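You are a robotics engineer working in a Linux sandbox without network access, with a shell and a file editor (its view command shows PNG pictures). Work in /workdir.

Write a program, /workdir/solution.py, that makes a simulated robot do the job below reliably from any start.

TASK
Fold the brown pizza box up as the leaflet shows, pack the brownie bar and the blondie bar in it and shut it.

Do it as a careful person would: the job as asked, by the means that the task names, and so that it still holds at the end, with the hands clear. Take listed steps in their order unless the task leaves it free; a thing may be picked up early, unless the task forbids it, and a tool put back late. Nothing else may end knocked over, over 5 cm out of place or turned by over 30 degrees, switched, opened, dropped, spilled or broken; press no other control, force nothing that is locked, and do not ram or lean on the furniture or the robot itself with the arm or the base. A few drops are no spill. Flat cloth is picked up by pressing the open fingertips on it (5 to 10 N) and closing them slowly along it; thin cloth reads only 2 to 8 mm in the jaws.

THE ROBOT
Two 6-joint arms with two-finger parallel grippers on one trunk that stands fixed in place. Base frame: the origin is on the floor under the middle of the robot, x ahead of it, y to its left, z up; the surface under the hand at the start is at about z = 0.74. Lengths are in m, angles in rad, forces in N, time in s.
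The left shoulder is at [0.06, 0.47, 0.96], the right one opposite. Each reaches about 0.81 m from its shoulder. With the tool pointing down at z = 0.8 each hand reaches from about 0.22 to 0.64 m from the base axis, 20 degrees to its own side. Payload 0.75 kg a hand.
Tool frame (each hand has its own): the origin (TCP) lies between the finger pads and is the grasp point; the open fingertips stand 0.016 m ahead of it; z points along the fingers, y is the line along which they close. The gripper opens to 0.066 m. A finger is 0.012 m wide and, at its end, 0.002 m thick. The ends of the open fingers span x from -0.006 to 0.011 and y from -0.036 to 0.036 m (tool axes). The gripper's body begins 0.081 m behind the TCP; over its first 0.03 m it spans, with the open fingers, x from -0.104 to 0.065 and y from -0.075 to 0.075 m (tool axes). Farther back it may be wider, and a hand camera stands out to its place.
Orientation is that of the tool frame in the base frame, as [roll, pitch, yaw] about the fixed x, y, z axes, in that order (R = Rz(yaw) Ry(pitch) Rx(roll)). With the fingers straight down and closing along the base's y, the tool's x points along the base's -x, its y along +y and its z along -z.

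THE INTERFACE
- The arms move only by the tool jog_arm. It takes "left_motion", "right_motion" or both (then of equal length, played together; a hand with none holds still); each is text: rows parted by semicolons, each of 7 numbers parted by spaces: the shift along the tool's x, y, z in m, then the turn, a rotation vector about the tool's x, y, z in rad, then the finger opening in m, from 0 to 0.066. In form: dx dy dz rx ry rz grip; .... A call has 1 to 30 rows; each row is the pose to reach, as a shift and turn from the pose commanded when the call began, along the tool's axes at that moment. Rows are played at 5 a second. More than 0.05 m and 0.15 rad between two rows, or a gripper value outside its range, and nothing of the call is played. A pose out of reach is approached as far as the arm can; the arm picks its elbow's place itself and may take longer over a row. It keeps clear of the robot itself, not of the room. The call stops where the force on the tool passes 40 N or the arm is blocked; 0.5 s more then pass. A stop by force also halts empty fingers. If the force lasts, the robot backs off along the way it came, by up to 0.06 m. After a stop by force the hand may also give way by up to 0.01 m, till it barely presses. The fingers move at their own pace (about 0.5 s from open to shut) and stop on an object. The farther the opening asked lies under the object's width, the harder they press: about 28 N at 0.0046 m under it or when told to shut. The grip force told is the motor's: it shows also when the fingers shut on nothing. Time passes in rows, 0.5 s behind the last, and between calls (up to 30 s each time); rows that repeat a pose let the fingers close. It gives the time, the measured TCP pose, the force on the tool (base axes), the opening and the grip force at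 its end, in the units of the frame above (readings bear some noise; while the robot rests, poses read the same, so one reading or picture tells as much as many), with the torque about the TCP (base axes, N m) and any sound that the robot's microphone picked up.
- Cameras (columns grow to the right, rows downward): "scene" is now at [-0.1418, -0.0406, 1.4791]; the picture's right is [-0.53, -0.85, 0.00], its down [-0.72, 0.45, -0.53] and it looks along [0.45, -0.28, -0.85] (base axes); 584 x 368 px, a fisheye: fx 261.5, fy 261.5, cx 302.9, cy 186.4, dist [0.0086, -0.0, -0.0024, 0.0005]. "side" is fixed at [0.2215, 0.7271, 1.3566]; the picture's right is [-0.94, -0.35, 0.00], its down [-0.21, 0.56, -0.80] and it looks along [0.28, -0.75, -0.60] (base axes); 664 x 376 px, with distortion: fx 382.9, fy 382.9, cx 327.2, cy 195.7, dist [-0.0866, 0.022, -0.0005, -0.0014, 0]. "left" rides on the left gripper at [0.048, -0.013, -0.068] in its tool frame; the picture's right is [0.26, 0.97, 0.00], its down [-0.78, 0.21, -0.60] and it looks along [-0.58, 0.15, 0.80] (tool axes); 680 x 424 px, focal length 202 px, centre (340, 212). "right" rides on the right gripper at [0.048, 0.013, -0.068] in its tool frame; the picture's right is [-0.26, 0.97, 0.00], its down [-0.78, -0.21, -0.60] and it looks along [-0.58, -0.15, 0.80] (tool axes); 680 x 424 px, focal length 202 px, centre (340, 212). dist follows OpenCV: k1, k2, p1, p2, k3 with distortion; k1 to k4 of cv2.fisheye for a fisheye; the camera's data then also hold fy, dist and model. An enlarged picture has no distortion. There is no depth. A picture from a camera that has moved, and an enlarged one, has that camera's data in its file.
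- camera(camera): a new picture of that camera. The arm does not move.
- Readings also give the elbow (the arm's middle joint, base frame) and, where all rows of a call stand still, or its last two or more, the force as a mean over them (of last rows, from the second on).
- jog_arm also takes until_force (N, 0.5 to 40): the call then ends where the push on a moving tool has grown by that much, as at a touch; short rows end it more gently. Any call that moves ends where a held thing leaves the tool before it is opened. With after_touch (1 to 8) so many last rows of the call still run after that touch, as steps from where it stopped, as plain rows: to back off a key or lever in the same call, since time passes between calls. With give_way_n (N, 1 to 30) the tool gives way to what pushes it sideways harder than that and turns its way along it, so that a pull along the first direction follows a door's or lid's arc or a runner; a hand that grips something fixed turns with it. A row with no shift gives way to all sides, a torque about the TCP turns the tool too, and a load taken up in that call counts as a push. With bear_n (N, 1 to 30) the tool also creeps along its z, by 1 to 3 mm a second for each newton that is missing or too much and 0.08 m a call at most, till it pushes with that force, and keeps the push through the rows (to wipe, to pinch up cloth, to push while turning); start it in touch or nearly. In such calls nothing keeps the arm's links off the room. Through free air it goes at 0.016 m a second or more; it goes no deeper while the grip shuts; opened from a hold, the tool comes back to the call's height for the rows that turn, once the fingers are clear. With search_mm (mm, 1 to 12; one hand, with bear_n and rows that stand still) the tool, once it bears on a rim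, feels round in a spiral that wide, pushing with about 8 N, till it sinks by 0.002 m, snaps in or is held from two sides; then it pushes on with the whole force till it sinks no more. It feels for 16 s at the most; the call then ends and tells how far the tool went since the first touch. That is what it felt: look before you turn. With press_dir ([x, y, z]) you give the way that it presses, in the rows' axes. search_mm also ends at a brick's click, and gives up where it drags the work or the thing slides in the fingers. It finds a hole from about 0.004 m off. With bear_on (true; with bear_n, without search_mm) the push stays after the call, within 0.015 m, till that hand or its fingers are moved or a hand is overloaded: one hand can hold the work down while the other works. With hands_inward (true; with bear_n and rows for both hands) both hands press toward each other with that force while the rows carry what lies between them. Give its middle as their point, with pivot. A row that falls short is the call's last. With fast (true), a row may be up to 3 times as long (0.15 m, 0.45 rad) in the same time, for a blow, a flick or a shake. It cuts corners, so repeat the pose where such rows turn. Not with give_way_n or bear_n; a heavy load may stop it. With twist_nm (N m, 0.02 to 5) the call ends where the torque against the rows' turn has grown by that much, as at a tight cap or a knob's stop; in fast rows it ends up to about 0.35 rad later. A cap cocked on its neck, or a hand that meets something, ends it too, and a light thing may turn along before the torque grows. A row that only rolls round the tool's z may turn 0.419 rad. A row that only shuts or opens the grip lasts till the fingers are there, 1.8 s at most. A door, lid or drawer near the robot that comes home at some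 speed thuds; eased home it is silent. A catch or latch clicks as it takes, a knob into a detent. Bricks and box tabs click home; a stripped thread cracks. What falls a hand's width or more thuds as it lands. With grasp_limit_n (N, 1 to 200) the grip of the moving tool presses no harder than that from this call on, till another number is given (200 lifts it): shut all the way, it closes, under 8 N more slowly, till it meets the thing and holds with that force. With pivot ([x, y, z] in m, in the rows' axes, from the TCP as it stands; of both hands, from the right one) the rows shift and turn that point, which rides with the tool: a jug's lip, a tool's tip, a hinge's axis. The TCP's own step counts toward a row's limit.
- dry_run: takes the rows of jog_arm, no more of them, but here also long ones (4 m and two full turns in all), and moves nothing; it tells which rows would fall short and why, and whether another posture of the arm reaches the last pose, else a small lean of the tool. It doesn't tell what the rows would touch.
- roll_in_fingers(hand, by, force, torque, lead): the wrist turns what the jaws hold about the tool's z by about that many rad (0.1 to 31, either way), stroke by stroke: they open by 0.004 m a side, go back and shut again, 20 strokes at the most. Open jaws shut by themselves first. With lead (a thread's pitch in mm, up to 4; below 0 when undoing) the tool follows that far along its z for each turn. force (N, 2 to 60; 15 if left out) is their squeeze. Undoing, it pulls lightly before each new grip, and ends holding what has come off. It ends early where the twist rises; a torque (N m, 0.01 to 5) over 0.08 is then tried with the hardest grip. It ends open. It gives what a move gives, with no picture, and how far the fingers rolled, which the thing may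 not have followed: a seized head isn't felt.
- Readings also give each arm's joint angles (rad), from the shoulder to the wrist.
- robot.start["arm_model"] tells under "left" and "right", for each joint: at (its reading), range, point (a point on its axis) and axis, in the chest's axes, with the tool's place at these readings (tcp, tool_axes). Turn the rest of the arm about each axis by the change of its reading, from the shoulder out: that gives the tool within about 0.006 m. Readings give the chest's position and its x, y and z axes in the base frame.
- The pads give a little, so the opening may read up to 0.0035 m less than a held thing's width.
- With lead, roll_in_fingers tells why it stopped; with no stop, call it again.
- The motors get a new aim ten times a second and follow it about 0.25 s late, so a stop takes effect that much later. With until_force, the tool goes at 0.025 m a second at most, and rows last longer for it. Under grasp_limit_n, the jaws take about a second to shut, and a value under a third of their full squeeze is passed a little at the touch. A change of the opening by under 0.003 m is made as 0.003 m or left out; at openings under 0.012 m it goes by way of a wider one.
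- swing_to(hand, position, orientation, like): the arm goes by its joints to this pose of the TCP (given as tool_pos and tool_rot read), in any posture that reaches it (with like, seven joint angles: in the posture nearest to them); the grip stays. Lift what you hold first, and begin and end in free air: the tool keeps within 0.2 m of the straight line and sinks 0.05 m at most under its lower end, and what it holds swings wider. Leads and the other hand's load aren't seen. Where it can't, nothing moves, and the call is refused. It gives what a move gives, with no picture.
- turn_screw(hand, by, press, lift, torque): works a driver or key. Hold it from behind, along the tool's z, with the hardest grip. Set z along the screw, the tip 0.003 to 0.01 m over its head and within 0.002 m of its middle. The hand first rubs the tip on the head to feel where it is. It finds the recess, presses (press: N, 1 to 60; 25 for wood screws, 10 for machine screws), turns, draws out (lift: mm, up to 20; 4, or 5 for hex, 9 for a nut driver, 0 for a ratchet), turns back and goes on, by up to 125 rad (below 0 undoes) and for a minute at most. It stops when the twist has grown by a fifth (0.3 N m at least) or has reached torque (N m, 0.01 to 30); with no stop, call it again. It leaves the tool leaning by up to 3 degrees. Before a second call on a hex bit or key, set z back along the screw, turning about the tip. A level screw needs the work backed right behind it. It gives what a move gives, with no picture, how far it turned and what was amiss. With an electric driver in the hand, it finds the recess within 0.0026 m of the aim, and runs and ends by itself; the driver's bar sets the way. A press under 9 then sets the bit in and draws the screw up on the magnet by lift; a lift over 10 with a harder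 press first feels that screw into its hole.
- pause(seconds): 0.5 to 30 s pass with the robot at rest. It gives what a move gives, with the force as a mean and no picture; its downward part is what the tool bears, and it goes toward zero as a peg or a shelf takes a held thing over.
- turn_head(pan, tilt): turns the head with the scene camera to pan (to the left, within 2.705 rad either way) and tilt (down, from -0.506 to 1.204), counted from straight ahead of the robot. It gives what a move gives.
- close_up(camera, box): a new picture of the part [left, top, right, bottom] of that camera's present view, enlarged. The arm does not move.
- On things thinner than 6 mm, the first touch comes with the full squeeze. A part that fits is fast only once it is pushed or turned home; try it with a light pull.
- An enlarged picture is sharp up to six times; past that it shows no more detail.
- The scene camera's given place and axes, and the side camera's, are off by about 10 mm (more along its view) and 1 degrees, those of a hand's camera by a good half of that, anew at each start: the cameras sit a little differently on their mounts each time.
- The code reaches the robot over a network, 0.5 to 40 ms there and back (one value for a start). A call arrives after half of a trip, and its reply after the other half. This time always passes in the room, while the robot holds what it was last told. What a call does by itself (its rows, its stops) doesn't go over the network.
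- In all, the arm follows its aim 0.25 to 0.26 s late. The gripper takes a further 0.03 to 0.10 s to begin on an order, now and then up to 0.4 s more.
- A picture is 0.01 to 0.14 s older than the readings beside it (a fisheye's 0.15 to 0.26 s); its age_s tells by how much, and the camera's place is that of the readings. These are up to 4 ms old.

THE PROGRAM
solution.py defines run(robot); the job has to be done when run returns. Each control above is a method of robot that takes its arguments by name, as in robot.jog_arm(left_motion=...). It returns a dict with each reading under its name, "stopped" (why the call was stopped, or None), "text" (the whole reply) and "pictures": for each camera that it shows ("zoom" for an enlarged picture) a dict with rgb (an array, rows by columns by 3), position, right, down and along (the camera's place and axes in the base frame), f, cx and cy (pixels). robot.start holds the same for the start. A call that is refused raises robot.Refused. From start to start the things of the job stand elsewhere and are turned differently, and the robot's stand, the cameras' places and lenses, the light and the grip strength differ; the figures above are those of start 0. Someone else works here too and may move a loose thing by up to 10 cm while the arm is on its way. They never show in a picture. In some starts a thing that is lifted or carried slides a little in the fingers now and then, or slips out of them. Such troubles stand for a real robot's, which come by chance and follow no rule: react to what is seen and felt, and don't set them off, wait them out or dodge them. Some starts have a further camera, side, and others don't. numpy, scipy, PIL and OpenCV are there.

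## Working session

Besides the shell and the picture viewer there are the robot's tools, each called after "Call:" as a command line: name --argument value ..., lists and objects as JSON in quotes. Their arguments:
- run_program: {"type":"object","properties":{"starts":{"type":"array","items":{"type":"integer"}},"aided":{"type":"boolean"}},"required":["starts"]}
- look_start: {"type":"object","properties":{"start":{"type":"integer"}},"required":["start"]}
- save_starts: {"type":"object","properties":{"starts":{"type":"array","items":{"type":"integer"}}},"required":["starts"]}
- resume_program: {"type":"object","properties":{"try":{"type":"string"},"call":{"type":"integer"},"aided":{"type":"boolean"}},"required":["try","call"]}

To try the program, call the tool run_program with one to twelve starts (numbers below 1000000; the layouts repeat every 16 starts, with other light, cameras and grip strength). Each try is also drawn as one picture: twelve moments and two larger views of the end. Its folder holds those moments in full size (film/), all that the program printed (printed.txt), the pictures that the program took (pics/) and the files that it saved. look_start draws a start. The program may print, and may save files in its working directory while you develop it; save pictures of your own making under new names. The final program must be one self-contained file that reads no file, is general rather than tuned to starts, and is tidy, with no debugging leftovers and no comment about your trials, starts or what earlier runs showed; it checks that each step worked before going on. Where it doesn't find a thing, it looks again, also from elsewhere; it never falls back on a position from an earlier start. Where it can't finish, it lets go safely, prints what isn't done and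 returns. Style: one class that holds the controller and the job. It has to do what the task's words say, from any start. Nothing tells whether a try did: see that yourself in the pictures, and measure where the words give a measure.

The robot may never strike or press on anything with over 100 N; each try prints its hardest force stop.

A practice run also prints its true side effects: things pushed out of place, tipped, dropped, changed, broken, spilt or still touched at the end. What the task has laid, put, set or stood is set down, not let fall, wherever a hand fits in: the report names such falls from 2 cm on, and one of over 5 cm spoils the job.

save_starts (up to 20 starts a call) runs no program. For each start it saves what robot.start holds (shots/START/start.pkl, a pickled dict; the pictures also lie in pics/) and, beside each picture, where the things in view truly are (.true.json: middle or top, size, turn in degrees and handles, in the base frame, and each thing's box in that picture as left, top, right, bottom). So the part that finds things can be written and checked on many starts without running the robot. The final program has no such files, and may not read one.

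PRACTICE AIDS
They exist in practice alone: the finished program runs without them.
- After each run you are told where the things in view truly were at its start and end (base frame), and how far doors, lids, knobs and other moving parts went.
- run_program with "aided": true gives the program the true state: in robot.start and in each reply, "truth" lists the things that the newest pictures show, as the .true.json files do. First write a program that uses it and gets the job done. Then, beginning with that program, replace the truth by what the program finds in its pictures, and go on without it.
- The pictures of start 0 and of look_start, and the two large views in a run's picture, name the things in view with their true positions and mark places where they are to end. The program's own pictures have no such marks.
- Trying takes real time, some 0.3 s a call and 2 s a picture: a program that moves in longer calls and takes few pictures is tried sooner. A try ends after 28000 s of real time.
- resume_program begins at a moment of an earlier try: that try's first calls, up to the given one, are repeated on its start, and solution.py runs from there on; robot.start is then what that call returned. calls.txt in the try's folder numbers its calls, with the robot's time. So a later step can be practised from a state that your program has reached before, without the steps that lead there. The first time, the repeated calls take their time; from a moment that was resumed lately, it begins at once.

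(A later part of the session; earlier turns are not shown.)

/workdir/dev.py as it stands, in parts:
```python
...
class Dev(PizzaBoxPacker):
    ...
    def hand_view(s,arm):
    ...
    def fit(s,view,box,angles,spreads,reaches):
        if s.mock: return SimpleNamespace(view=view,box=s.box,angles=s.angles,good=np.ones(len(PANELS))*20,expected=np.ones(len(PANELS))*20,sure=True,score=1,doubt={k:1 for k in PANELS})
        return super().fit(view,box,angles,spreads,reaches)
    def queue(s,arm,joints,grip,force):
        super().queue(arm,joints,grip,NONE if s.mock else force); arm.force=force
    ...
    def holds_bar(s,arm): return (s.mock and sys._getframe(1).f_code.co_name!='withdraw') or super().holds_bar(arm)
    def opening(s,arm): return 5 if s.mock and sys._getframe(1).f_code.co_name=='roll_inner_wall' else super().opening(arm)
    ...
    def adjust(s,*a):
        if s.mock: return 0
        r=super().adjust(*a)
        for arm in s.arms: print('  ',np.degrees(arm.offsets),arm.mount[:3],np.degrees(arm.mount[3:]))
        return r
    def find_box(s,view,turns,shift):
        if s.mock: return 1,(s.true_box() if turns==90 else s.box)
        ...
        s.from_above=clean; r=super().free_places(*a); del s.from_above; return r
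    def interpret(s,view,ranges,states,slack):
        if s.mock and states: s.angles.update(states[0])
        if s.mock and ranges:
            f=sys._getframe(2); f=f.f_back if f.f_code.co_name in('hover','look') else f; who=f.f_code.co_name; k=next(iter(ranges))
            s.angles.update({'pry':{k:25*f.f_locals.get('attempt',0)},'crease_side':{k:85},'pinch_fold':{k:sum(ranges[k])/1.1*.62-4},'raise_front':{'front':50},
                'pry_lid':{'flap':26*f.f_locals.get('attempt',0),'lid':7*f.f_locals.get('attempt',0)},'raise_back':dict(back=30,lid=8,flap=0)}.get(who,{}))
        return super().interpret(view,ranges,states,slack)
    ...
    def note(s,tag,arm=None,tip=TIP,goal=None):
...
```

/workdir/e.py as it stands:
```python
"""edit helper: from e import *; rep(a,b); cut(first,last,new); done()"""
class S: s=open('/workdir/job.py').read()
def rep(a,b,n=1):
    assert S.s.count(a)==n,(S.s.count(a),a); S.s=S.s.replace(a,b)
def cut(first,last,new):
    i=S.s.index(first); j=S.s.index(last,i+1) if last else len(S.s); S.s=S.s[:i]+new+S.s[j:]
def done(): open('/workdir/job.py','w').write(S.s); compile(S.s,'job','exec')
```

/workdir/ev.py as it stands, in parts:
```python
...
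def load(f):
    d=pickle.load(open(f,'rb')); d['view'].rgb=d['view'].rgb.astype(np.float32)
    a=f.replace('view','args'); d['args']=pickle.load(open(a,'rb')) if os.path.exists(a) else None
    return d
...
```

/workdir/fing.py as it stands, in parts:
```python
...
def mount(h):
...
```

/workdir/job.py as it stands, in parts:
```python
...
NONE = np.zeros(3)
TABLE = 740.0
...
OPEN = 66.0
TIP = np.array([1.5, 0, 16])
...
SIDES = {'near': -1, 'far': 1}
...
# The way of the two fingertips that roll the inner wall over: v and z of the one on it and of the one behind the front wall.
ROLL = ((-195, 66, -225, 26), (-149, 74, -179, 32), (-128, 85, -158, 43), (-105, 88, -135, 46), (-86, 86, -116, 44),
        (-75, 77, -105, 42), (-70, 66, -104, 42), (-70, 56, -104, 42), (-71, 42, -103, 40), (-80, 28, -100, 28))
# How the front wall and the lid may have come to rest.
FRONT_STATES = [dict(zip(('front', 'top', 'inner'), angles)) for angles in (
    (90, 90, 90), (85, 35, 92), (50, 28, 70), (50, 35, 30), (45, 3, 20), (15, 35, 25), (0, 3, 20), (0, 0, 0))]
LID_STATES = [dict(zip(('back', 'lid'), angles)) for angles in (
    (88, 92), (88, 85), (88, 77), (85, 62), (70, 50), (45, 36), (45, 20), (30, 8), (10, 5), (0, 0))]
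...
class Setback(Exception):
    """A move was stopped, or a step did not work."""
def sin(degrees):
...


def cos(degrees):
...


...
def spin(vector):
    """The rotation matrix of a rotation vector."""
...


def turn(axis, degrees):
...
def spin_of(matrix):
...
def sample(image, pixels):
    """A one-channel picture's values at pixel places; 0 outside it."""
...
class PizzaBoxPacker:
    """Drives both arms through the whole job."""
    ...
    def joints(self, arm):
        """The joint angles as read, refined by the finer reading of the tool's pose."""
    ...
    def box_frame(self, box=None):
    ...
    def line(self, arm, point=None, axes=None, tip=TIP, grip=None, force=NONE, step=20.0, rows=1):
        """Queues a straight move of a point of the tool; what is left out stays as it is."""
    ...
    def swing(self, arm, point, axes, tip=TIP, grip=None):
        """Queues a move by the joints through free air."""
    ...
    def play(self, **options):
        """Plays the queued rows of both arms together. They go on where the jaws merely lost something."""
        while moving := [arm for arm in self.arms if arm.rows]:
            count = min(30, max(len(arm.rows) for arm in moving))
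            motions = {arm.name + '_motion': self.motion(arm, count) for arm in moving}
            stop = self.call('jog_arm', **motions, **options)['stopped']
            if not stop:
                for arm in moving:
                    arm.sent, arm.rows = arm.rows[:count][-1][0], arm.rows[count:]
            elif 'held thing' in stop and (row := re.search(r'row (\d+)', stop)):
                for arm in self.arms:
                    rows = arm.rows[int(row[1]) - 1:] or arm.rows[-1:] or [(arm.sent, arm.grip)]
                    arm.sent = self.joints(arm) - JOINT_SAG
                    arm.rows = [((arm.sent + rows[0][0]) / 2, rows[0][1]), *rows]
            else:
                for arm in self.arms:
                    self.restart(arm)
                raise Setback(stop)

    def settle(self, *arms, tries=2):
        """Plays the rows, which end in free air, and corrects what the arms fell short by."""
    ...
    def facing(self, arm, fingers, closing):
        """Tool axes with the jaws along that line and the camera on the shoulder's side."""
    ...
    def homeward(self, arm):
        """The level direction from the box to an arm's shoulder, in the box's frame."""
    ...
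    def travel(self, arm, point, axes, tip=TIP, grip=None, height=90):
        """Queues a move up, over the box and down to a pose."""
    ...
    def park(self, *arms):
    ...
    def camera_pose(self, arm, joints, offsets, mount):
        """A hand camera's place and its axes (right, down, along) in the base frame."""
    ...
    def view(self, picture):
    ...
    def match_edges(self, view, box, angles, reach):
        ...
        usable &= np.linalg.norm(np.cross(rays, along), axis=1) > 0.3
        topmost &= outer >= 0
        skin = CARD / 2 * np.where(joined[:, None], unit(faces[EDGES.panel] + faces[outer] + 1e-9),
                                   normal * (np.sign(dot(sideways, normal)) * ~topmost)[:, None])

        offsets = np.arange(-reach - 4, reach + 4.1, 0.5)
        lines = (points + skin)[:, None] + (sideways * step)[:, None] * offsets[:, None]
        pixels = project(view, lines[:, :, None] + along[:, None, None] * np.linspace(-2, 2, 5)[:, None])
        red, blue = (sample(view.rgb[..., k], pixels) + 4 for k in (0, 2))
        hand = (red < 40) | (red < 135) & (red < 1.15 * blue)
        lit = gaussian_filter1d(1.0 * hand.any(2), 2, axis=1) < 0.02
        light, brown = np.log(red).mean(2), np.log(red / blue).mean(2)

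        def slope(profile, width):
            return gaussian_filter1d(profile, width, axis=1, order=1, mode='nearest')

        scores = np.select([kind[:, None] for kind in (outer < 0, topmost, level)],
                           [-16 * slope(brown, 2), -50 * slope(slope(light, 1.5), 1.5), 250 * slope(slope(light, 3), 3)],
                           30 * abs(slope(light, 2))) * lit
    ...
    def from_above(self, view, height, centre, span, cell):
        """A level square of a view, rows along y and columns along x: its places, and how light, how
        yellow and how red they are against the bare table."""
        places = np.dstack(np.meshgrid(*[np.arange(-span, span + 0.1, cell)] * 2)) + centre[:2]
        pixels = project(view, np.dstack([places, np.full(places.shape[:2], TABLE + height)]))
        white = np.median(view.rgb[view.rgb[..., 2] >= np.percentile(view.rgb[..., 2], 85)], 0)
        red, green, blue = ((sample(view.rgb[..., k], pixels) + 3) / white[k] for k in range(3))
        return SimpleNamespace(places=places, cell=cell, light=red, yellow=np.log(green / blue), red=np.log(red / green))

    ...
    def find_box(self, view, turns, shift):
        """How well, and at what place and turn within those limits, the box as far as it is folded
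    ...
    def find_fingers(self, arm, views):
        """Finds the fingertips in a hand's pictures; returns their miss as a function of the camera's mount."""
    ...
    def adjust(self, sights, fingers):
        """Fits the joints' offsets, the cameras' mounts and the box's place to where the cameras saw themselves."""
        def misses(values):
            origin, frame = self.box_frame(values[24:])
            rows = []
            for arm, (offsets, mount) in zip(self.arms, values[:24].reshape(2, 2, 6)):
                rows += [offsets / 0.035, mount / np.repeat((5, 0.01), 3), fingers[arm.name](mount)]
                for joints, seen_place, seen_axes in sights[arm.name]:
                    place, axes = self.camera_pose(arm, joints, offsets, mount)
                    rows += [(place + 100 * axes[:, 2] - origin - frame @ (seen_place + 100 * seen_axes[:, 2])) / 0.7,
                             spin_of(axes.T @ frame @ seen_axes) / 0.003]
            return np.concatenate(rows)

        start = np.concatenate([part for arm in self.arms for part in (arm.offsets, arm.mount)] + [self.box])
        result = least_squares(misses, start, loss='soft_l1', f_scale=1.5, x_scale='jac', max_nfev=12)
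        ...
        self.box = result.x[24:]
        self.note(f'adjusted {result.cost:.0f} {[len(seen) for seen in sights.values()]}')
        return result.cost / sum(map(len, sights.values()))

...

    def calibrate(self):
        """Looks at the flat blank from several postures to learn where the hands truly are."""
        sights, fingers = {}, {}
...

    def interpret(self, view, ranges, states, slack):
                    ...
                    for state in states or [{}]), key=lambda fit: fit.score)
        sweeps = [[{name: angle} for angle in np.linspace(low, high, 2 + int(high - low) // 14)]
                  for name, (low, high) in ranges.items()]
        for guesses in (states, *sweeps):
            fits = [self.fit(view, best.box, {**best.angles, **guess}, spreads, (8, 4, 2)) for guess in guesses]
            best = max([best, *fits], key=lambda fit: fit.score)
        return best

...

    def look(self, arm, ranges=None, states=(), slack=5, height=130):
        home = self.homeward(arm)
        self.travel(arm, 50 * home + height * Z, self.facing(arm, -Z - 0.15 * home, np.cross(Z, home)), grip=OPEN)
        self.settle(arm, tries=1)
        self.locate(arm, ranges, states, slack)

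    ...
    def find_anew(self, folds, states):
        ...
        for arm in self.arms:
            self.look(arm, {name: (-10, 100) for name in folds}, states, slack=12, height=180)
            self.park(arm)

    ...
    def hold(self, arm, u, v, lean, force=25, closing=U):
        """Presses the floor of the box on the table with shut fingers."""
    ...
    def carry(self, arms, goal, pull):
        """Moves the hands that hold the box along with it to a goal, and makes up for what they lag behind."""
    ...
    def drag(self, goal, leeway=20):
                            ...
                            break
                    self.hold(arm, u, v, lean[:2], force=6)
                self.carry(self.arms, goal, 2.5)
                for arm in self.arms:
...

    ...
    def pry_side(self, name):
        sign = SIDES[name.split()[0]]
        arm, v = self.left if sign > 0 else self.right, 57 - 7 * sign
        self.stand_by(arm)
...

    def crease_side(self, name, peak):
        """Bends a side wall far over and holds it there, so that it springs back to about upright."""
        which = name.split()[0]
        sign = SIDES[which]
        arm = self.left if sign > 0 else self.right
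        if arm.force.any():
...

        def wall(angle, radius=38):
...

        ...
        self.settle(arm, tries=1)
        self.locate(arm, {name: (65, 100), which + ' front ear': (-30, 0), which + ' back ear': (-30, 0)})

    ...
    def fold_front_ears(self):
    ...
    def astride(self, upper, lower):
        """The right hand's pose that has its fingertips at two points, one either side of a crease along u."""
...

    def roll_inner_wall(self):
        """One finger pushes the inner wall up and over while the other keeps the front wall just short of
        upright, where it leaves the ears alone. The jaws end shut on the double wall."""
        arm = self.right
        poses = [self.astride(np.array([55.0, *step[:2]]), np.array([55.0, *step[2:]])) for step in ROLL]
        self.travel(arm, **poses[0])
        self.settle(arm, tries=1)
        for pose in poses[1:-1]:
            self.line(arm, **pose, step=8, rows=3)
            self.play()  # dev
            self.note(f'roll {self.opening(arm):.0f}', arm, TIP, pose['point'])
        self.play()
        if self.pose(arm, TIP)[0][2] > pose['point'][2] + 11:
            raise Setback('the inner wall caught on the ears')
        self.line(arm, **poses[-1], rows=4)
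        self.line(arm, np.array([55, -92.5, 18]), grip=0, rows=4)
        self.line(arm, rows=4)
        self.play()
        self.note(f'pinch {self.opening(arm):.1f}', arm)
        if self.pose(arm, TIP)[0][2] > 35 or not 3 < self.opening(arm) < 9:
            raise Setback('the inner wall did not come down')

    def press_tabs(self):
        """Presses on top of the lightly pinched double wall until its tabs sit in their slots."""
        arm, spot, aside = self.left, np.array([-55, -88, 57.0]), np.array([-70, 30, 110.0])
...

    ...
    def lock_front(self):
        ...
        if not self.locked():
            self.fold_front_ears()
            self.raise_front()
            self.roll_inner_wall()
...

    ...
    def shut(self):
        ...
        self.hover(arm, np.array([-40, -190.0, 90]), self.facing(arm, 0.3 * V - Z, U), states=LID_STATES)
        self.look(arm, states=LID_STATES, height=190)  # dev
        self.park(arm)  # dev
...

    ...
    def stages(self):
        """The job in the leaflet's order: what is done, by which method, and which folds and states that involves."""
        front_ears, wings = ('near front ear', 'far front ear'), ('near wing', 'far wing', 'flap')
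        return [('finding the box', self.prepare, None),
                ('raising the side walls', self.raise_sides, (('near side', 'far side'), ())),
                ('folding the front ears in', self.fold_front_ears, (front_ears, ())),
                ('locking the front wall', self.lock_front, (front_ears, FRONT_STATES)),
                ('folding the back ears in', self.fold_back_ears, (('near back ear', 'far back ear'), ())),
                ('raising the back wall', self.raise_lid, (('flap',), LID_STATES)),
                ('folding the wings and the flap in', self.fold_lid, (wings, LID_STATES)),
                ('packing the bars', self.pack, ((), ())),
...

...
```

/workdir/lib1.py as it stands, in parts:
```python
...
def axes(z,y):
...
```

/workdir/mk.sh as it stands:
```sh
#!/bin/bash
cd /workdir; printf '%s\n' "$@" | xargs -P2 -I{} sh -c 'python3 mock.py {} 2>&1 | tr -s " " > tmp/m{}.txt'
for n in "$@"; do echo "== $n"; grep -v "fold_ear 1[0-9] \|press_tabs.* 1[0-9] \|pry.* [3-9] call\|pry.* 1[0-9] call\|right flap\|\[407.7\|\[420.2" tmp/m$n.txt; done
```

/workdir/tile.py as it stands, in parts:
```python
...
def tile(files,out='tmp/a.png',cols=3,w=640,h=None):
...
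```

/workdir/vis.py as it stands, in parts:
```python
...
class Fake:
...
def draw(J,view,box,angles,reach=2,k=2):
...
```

View /workdir/tmp/a.png

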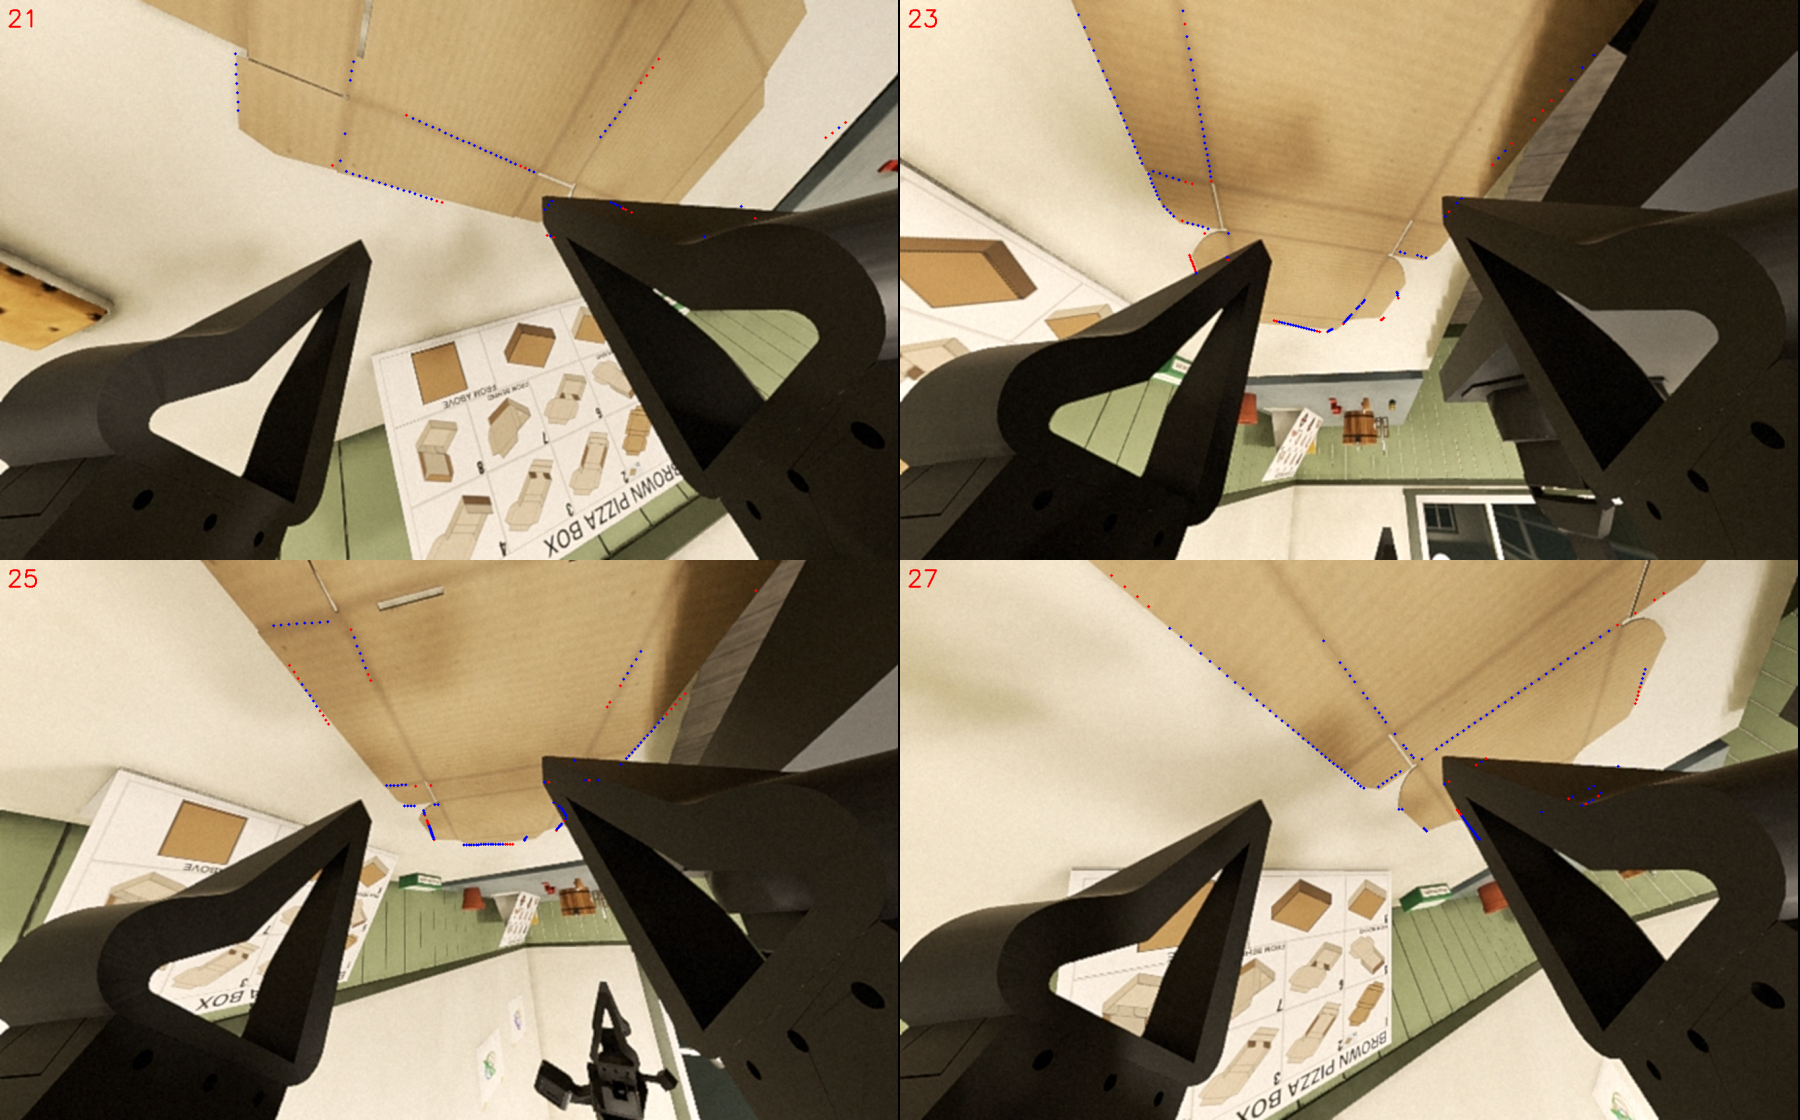

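```bash
cd /workdir; cat > t18.py <<'EOF'
from ev import *
J=PizzaBoxPacker(Fake(6)); run='runs/048_start6'
D=[load(f'{run}/view{n:03d}.pkl') for n in (19,21,23,25,27,29)]
arm=J.right; J.find_fingers(arm,[d['view'] for d in D]); print('mount',arm.mount[:3],np.degrees(arm.mount[3:]))
for d in D:
    v=d['view']; v.place,v.axes=J.camera_pose(arm,v.joints,arm.offsets,arm.mount); best=None
    J.box=d['est']; print('sil',J.find_box(v,10,70),d['box'])
    for r in itertools.product((-5,0,5),repeat=3):
        w=SimpleNamespace(**{**vars(v),'axes':spin(np.radians(r))@v.axes})
        f=J.fit(w,d['box'],J.angles,{'box':(0,0,0),'camera':(25,4)},(30,20,12,6,3,2))
        if best is None or f.score>best.score: best=f
    print(best.good.sum(),best.expected.sum(),best.view.place-v.place,np.degrees(spin_of(v.axes.T@best.view.axes)),v.focal,v.centre)
v=D[1]['view'].rgb; print(v[165,480],v[200,440],v[260,200],v[100,300],v[100,100])
EOF
python3 t18.py
```

```text
mount [-3.2 -1.6 -4. ] [ 0.4  0.  -0.7]
sil (np.float32(0.37975562), array([334., -56., -18.])) [323.   17.  -20.4]
389 475 [  0.5 -14.4   8.2] [-2.   8.   7.8] [202.2 202.2] [340. 212.]
sil (np.float32(0.17497167), array([282., -64., -32.])) [323.   17.  -20.4]
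248 370 [  0.7 -10.1  12.6] [ 1.3  2.  11.1] [202.2 202.2] [340. 212.]
sil (np.float32(0.3223222), array([314., -64., -24.])) [323.   17.  -20.4]
332 388 [  1.3 -13.1   5.3] [-6.4  0.2  9.1] [202.2 202.2] [340. 212.]
sil (np.float32(0.29371122), array([282., -64., -12.])) [323.   17.  -20.4]
341 476 [  3.2 -13.6   7. ] [-3.8 -5.7  8.8] [202.2 202.2] [340. 212.]
sil (np.float32(0.109413475), array([302., -64., -12.])) [323.   17.  -20.4]
272 364 [  4.6 -12.9   9.4] [-3.  -0.5 10.8] [202.2 202.2] [340. 212.]
sil (np.float32(0.297532), array([322., -60., -12.])) [323.   17.  -20.4]
348 537 [-3.4 -8.5  7.2] [-2.   5.8 10.1] [202.2 202.2] [340. 212.]
[42. 31. 15.] [38. 33. 24.] [49. 43. 33.] [205. 174. 124.] [229. 212. 188.]
```

```bash
cd /workdir; cat > t19.py <<'EOF'
from ev import *
J=PizzaBoxPacker(Fake(9)); ims=[]
for run,n in (('048_start9',139),('048_start9',142),('048_start9',156),('048_start0',273)):
    d=load(f'runs/{run}/view{n:03d}.pkl'); v=d['view']
    f=J.fit(v,d['box'],d['angles'],{'box':(0,0,0),'camera':(8,2)},(12,6,3,2)); print(n,f.good,f.expected,f.view.place-v.place)
    im=draw(J,f.view,f.box,f.angles); cv2.putText(im,str(n),(10,40),0,1.2,(0,0,255),2); ims.append(im)
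print(list(PANELS))
tile(ims,cols=2,w=900,h=560)
EOF
python3 t19.py
```

```text
139 [ 0  0  0  0 20 10 31 63  4  0  0 59  1  8 62] [ 0 18  0  0 22 26 54 65  6  0  0 66  1  9 73] [ 1.3 -2.3 -0.5]
142 [ 0  3  8 24  0  0  0  0  0  0  0 18 21  0  0] [ 0  3 20 58  0  0  0  0  0  0  0 18 29  0  0] [-1.7 -0.1 -0.8]
156 [ 0 15  0 29 29 13  0 68 40 30 58 29  0 19 25] [ 0 15  0 34 33 23  0 68 40 38 64 55  0 24 32] [-1.6 -0.9  1. ]
273 [ 0  0  0 61 35 27  4 61  0 38 65 28  0 18 39] [ 0  0  0 61 35 33 10 61  0 38 65 28  0 23 47] [-8.3  3.7  1.1]
['floor', 'front', 'top', 'inner', 'back', 'lid', 'flap', 'far side', 'far front ear', 'far back ear', 'far wing', 'near side', 'near front ear', 'near back ear', 'near wing']
```

View /workdir/tmp/a.png

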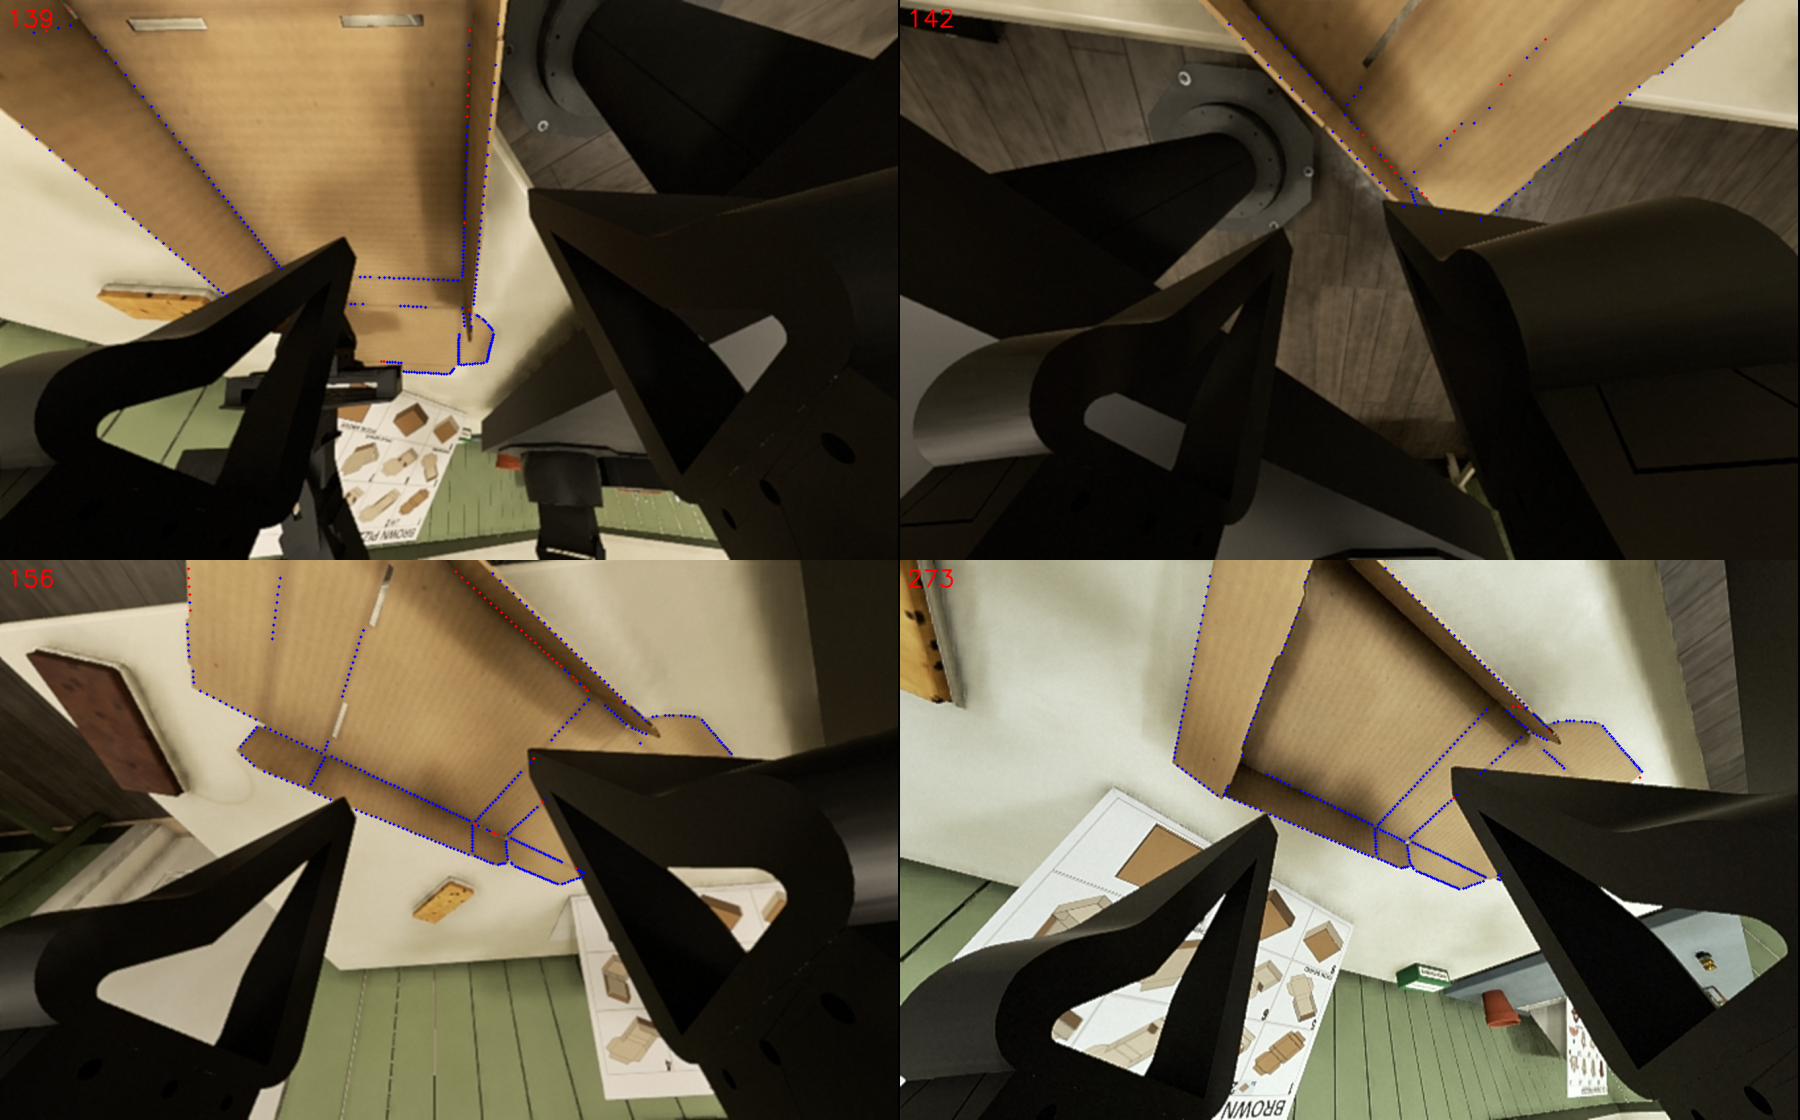

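```bash
cd /workdir; cat > /tmp/ed.py <<'EOF'
import sys; sys.path.insert(0,'/workdir')
from e import *
cut("ROLL = (","# How the front",'''ROLL = ((-195, 68, -225, 26), (-152, 80, -182, 38), (-128, 90, -158, 48), (-104, 94, -134, 52), (-82, 93, -114, 48),
        (-68, 87, -108, 44), (-58, 76, -108, 44), (-54, 64, -110, 43), (-54, 54, -112, 42), (-71, 52, -115, 42),
        (-76, 40, -112, 38), (-82, 27, -106, 27), (-85, 17, -100, 17))
''')
cut("    def roll_inner_wall(","    def press_tabs(",'''    def roll_inner_wall(self):
        """One finger pushes the inner wall over and, when that is level, draws the front wall back against
        the other finger, so that the ears slip under. The jaws end shut on the double wall."""
        arm = self.right
        poses = [self.astride(np.array([55.0, *step[:2]]), np.array([55.0, *step[2:]])) for step in ROLL]
        self.travel(arm, **poses[0])
        self.settle(arm, tries=1)
        for number, pose in enumerate(poses[1:], 1):
            self.line(arm, **pose, step=8, rows=3)
            if number > 4:  # dev
                self.play()  # dev
                self.note(f'roll {self.opening(arm):.0f}', arm, TIP, pose['point'])
            if number == 10:
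                self.play()
                if self.pose(arm, TIP)[0][2] > 54:
                    raise Setback('the inner wall caught on the ears')
        self.line(arm, grip=0, rows=3)
        self.line(arm, rows=4)
        self.play()
        self.note(f'pinch {self.opening(arm):.1f}', arm)
        if self.pose(arm, TIP)[0][2] > 40 or not 3 < self.opening(arm) < 9:
            raise Setback('the inner wall did not come down')

''')
rep("            self.fold_front_ears()\n","")
rep("""        for arm in self.arms:
            arm.rows, arm.aim, arm.force = [], self.joints(arm), NONE
            arm.grip = 0 if self.holds_bar(arm) else self.opening(arm)
        for arm in self.arms:
""","""        arms = sorted(self.arms, key=lambda arm: -arm.force[2])
        for arm in arms:
            arm.rows, arm.aim, arm.force = [], self.joints(arm), NONE
            arm.grip = 0 if self.holds_bar(arm) else self.opening(arm)
        for arm in arms:
""")
rep("""        red, blue = (sample(view.rgb[..., k], pixels) + 4 for k in (0, 2))
        hand = (red < 40) | (red < 135) & (red < 1.15 * blue)
""","""        red, blue = ((sample(view.rgb[..., k], pixels) + 4) / view.white[k] for k in (0, 2))
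        hand = (red < 0.25) | (red < 0.55) & (red < 1.15 * blue)
""")
rep("""        return SimpleNamespace(
            rgb=picture['rgb'].astype(np.float32), place=1000 * np.array(picture['position']),
""","""        rgb = picture['rgb'].astype(np.float32)
        return SimpleNamespace(
            rgb=rgb, white=np.median(rgb[rgb[..., 2] >= np.percentile(rgb[..., 2], 88)], 0),
            place=1000 * np.array(picture['position']),
""")
rep("""        white = np.median(view.rgb[view.rgb[..., 2] >= np.percentile(view.rgb[..., 2], 85)], 0)
""","")
rep("+ 3) / white[k] for k","+ 3) / view.white[k] for k")
cut("    def calibrate(","    def interpret(",'''    def tour(self, arm):
        """Pictures of the table from several postures of an arm."""
        origin, frame = self.box_frame()
        centre, home, views = (np.array([390, 20, TABLE]) - origin) @ frame, self.homeward(arm), []
        for back, aside, height, lean, roll in ((40, 0, 190, 0, 0), (90, 50, 130, 15, 40), (30, -60, 120, 15, -40),
                                                (120, -30, 110, 30, -20), (20, 40, 100, 25, 10), (130, 0, 120, -5, 0)):
            axes = self.facing(arm, -Z * cos(lean) - home * sin(lean), np.cross(Z, home)) @ turn(Z, roll)
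            self.swing(arm, centre + back * home + aside * np.cross(Z, home) + height * Z, axes, grip=OPEN)
            self.settle(arm, tries=1)
            views.append(self.hand_view(arm))
        self.park(arm)
        return views

    def sight(self, arm, view, tilts):
        """Where a hand's camera stood by its own view of the blank, in the box's frame; None if that is unclear."""
        view.place, axes = self.camera_pose(arm, view.joints, arm.offsets, arm.mount)
        for tilt in tilts:
            view.axes = spin(np.radians(tilt)) @ axes
            fit = self.fit(view, self.box, self.angles, {'box': (0, 0, 0), 'camera': (25, 4)}, (30, 20, 12, 6, 3, 2))
            if fit.good.sum() > max(50, 0.68 * fit.expected.sum()):
                self.note(f'{fit.good.sum()} of {fit.expected.sum()} {tilt}')
                origin, frame = self.box_frame()
                return view.joints, (fit.view.place - origin) @ frame, frame.T @ fit.view.axes
        return None

    def calibrate(self):
        """Looks at the flat blank from several postures to learn where the hands truly are."""
        views = {arm.name: self.tour(arm) for arm in self.arms}
        fingers = {arm.name: self.find_fingers(arm, views[arm.name]) for arm in self.arms}
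        sights, misfit = {name: {} for name in views}, np.inf
        tilts = sorted(itertools.product((0, -6, 6), repeat=3), key=np.linalg.norm)
        for again, arm in itertools.product((False, True), self.arms):
            seen = sights[arm.name]
            for number, view in enumerate(views[arm.name]):
                if number not in seen and (sight := self.sight(arm, view, tilts[:1 if again else 7 if seen else 27])):
                    seen[number] = sight
                    misfit = self.adjust(sights, fingers)
        self.note(f'adjusted {misfit:.1f} {[len(seen) for seen in sights.values()]}')
        if min(map(len, sights.values())) < 3 or misfit > 20:
            raise Setback('the views of the blank do not agree')

''')
rep("in sights[arm.name]:\n                    place","in sights[arm.name].values():\n                    place")
rep("""        self.note(f'adjusted {result.cost:.0f} {[len(seen) for seen in sights.values()]}')
""","")
rep("""        sweeps = [[{name: angle} for angle in np.linspace(low, high, 2 + int(high - low) // 14)]
                  for name, (low, high) in ranges.items()]
        for guesses in (states, *sweeps):
            fits = [self.fit(view, best.box, {**best.angles, **guess}, spreads, (8, 4, 2)) for guess in guesses]
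            best = max([best, *fits], key=lambda fit: fit.score)
""","""        fits = [self.fit(view, best.box, {**best.angles, **state}, spreads, (8, 4, 2)) for state in states]
        best = max([best, *fits], key=lambda fit: fit.score)
        for name, (low, high) in ranges.items():
            fits = [self.fit(view, best.box, {**best.angles, name: angle}, spreads, (8, 4, 2))
                    for angle in np.linspace(low, high, 2 + int(high - low) // 14)]
            best = max([best, *(fit for fit in fits if fit.doubt[name] < 4)], key=lambda fit: fit.score)
""")
rep("""    def look(self, arm, ranges=None, states=(), slack=5, height=130):
        home = self.homeward(arm)
        self.travel(arm, 50 * home + height * Z, self.facing(arm, -Z - 0.15 * home, np.cross(Z, home)), grip=OPEN)
""","""    def look(self, arm, ranges=None, states=(), slack=8):
        \"\"\"Finds the box from high above.\"\"\"
        home = self.homeward(arm)
        self.travel(arm, 70 * home + 175 * Z, self.facing(arm, 0.1 * home - Z, np.cross(Z, home)), grip=OPEN)
""")
rep("""            self.look(arm, {name: (-10, 100) for name in folds}, states, slack=12, height=180)
""","""            self.look(arm, {name: (0, 95) for name in folds if self.angles[name] < 65}, states, slack=12)
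""")
rep(", height=190)  # dev",")  # dev",2)
rep("{name: (65, 100), which + ' front ear': (-30, 0), which + ' back ear': (-30, 0)}","{name: (65, 100)}")
rep("""        which = name.split()[0]
        sign = SIDES[which]
        arm = self.left if""","""        sign = SIDES[name.split()[0]]
        arm = self.left if""")
rep("""        front_ears, wings = ('near front ear', 'far front ear'), ('near wing', 'far wing', 'flap')
""","")
rep("(front_ears, ())","(('near front ear', 'far front ear'), ())")
rep("(front_ears, FRONT_STATES)","((), FRONT_STATES)")
rep("(wings, LID_STATES)","(('near wing', 'far wing', 'flap'), LID_STATES)")
rep("""                    self.hold(arm, u, v, lean[:2], force=6)
                self.carry(self.arms, goal, 2.5)""","""                    self.hold(arm, u, v, lean[:2], force=14)
                    arm.aim = self.joints(arm)
                    self.line(arm, force=-9 * Z)
                self.play()
                self.carry(self.arms, goal, 3.5)""")
done()
s=open('/workdir/dev.py').read()
s=s.replace("""        r=super().adjust(*a)
        for arm in s.arms: print('  ',np.degrees(arm.offsets),arm.mount[:3],np.degrees(arm.mount[3:]))
        return r
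""","""        return super().adjust(*a)
    def calibrate(s):
        super().calibrate()
        for arm in s.arms: print('  ',np.degrees(arm.offsets),arm.mount[:3],np.degrees(arm.mount[3:]))
""")
open('/workdir/dev.py','w').write(s)
s=open('/workdir/ev.py').read()
s=s.replace("astype(np.float32)\n","astype(np.float32); r=d['view'].rgb; d['view'].white=np.median(r[r[...,2]>=np.percentile(r[...,2],88)],0)\n",1)
open('/workdir/ev.py','w').write(s)
EOF
python3 /tmp/ed.py; cat > t18.py <<'EOF'
from ev import *
class J(Dev):
    def tour(s,arm): return [load(f'{run}/view{n:03d}.pkl')['view'] for n in ((6,8,10,12,14,16) if arm.sign>0 else (19,21,23,25,27,29))]
for st in (6,9):
    run=f'runs/048_start{st}'; j=J(Fake(st)); d=load(run+'/view006.pkl'); j.box=d['est']; t=time.time()
    j.calibrate(); print(d['box']-j.box,time.time()-t)
EOF
python3 t18.py; ls runs/048_start9/view0[012]*
```

```text
307 of 336 (0, 0, 0)
244 of 286 (0, 0, 0)
251 of 266 (0, 0, 0)
272 of 297 (0, 0, 0)
194 of 217 (0, 0, 0)
357 of 398 (0, 0, 0)
379 of 429 (0, 6, 0)
236 of 301 (0, 0, 0)
326 of 372 (0, 0, 0)
324 of 409 (0, 0, 0)
260 of 310 (0, 0, 0)
332 of 462 (0, 0, 0)
adjusted 4.5 [6, 6]
   [-1.6 -1.3  1.8  1.5  0.3 -3. ] [ 3.3 -1.7 -2.9] [-0.5  0.   0.5]
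   [-3.  -1.3  0.8 10.2 -1.7 -2.1] [-2.5 -2.7 -3.9] [-0.2 -0.4 -1. ]
[-3.2 -9.5 -0.9] 6.529924154281616
205 of 219 (0, 0, 0)
172 of 187 (0, 0, 0)
211 of 223 (0, 0, 0)
193 of 210 (0, 0, 0)
159 of 191 (0, 0, 0)
263 of 270 (0, 0, 0)
311 of 321 (0, 0, 0)
156 of 197 (0, 0, 0)
367 of 474 (0, 0, 0)
267 of 385 (0, 0, 0)
189 of 241 (0, 0, 0)
245 of 287 (0, 0, 0)
adjusted 3.2 [6, 6]
   [-1.2 -0.6  0.7  3.3  2.  -2.2] [  4.1   2.5 -12.2] [ 0.1  0.4 -0.1]
   [ 0.6 -0.5  0.7 -1.6  1.2 -1.1] [-5.8  5.  -1.8] [ 1.  -1.   0.5]
[7.3 1.8 0.1] 5.58161997795105
runs/048_start9/view006.pkl
runs/048_start9/view008.pkl
runs/048_start9/view010.pkl
runs/048_start9/view012.pkl
runs/048_start9/view014.pkl
runs/048_start9/view016.pkl
runs/048_start9/view019.pkl
runs/048_start9/view021.pkl
runs/048_start9/view023.pkl
runs/048_start9/view025.pkl
runs/048_start9/view027.pkl
runs/048_start9/view029.pkl
```

```bash
cd /workdir; cat > evs.py <<'EOF'
"""python3 evs.py RUNGLOB : rerun interpret on all dumps, print the bad ones"""
from ev import *
from multiprocessing import Pool
def one(f):
    d=load(f)
    if not d['args']: return
    J=PizzaBoxPacker(Fake(0)); J.box=d['est']; J.angles=dict(d['est_angles']); A=d['angles']; rg,st,sl=d['args']
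    rg=rg or {}; free=set(rg).union(*st)
    if abs(d['box']-J.box).max()>30 or any(abs(A[k]-J.angles[k])>15 for k in A if k not in free and k not in('top','inner')): return
    fit=J.interpret(d['view'],rg,st,sl); E={k:fit.angles[k]-A[k] for k in A}; E['inner']=E.get('inner',0)+E.pop('top',0)
    bad=not fit.sure or max(map(abs,E.values()))>8 or abs(d['box']-fit.box).max()>10
    return f[5:],fit.good.sum(),fit.expected.sum(),bad,d['box']-fit.box,' '.join(f'{SHORT(k)}:{fit.angles[k]:.0f}/{A[k]:.0f}' for k in E if abs(E[k])>8)
if __name__=='__main__':
    R=[r for r in Pool(2).map(one,sorted(f for g in sys.argv[1:] for f in glob.glob(f'runs/{g}*/view*.pkl'))) if r]
    for r in R:
        if r[3]: print(*r)
    print(len(R),'ratio',np.percentile([r[1]/max(r[2],1) for r in R],[2,10,50])*100)
EOF
python3 evs.py 048; ./mk.sh 0 9
```

```text
048_start0/view141.pkl 71 98 True [-4.8  5.   0.2] inner:8/21
048_start0/view166.pkl 266 295 True [-4.2 -0.9  0.4] inner:25/33
048_start0/view169.pkl 369 404 True [-5.   0.7  0.3] NFE:91/80
048_start0/view204.pkl 274 288 True [-4.5  0.7  0.3] inner:34/46
048_start0/view270.pkl 256 276 True [-4.5  0.7 -0. ] NFE:103/82
048_start0/view273.pkl 329 341 True [-4.3  0.8  0. ] FFE:103/84 NFE:93/82
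048_start13/view117.pkl 100 116 True [ 6.   1.4 -0.7] inner:7/25
048_start13/view218.pkl 297 304 True [ 5.9 -0.7 -0.5] front:42/51
048_start13/view221.pkl 344 382 True [ 3.9 -2.3 -0.6] front:40/51 inner:29/60
048_start13/view233.pkl 246 275 True [ 6.2 -1.2 -0.3] front:57/49 inner:28/59
048_start9/view153.pkl 346 360 True [ 3.9  1.  -0.1] NFE:35/-1
048_start9/view156.pkl 358 413 True [ 1.5 -1.1  0.1] NFE:90/-1
048_start9/view190.pkl 368 395 True [4.6 2.2 0.2] inner:21/38 NFE:96/-1
048_start9/view193.pkl 372 427 True [ 1.7 -0.3  0.3] NFE:90/-1
048_start9/view214.pkl 366 391 True [3.6 2.2 0.2] inner:21/38 NFE:99/-1
048_start9/view217.pkl 362 422 True [ 1.4 -0.3  0.3] NFE:97/-1
048_start9/view238.pkl 366 383 True [4.5 2.  0.2] inner:20/39 NFE:43/-1
048_start9/view241.pkl 359 427 True [ 2.6 -0.4  0.5] NFE:96/-1
048_start9/view262.pkl 363 393 True [4.3 2.  0.3] inner:21/39 NFE:99/-1
048_start9/view265.pkl 361 425 True [ 1.6 -0.8  0.5] NFE:97/-1
048_start9/view274.pkl 189 237 True [ 2.1  1.9 -0.4] NS:87/73 NFE:85/-1
048_start9/view280.pkl 187 228 True [ 2.1  1.9 -0.5] NS:87/73 NFE:92/-1
76 ratio [63.8 77.3 91. ]
== 0
hands pinch_fold/fold_ear 8 call 107 row 29 [440. 103. 761.] [468. -51. 789.] [([-104., 22., -81.]), ([ 35., 75., -108.])]
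leaflet grip_bar/pick_bar 23 call 265 row 4 [ 321. 334. 1015.] [ 527. -301. 746.] [-104. -22. -81.]
time 645 calls 306
== 9
WARN moved brownie [ 602. -184. 27.8] 52
hands pinch_fold/fold_ear 8 call 153 row 29 [440. 103. 761.] [468. -51. 789.] [([-104., 22., -81.]), ([ 35., 75., -108.])]
time 710 calls 350
```

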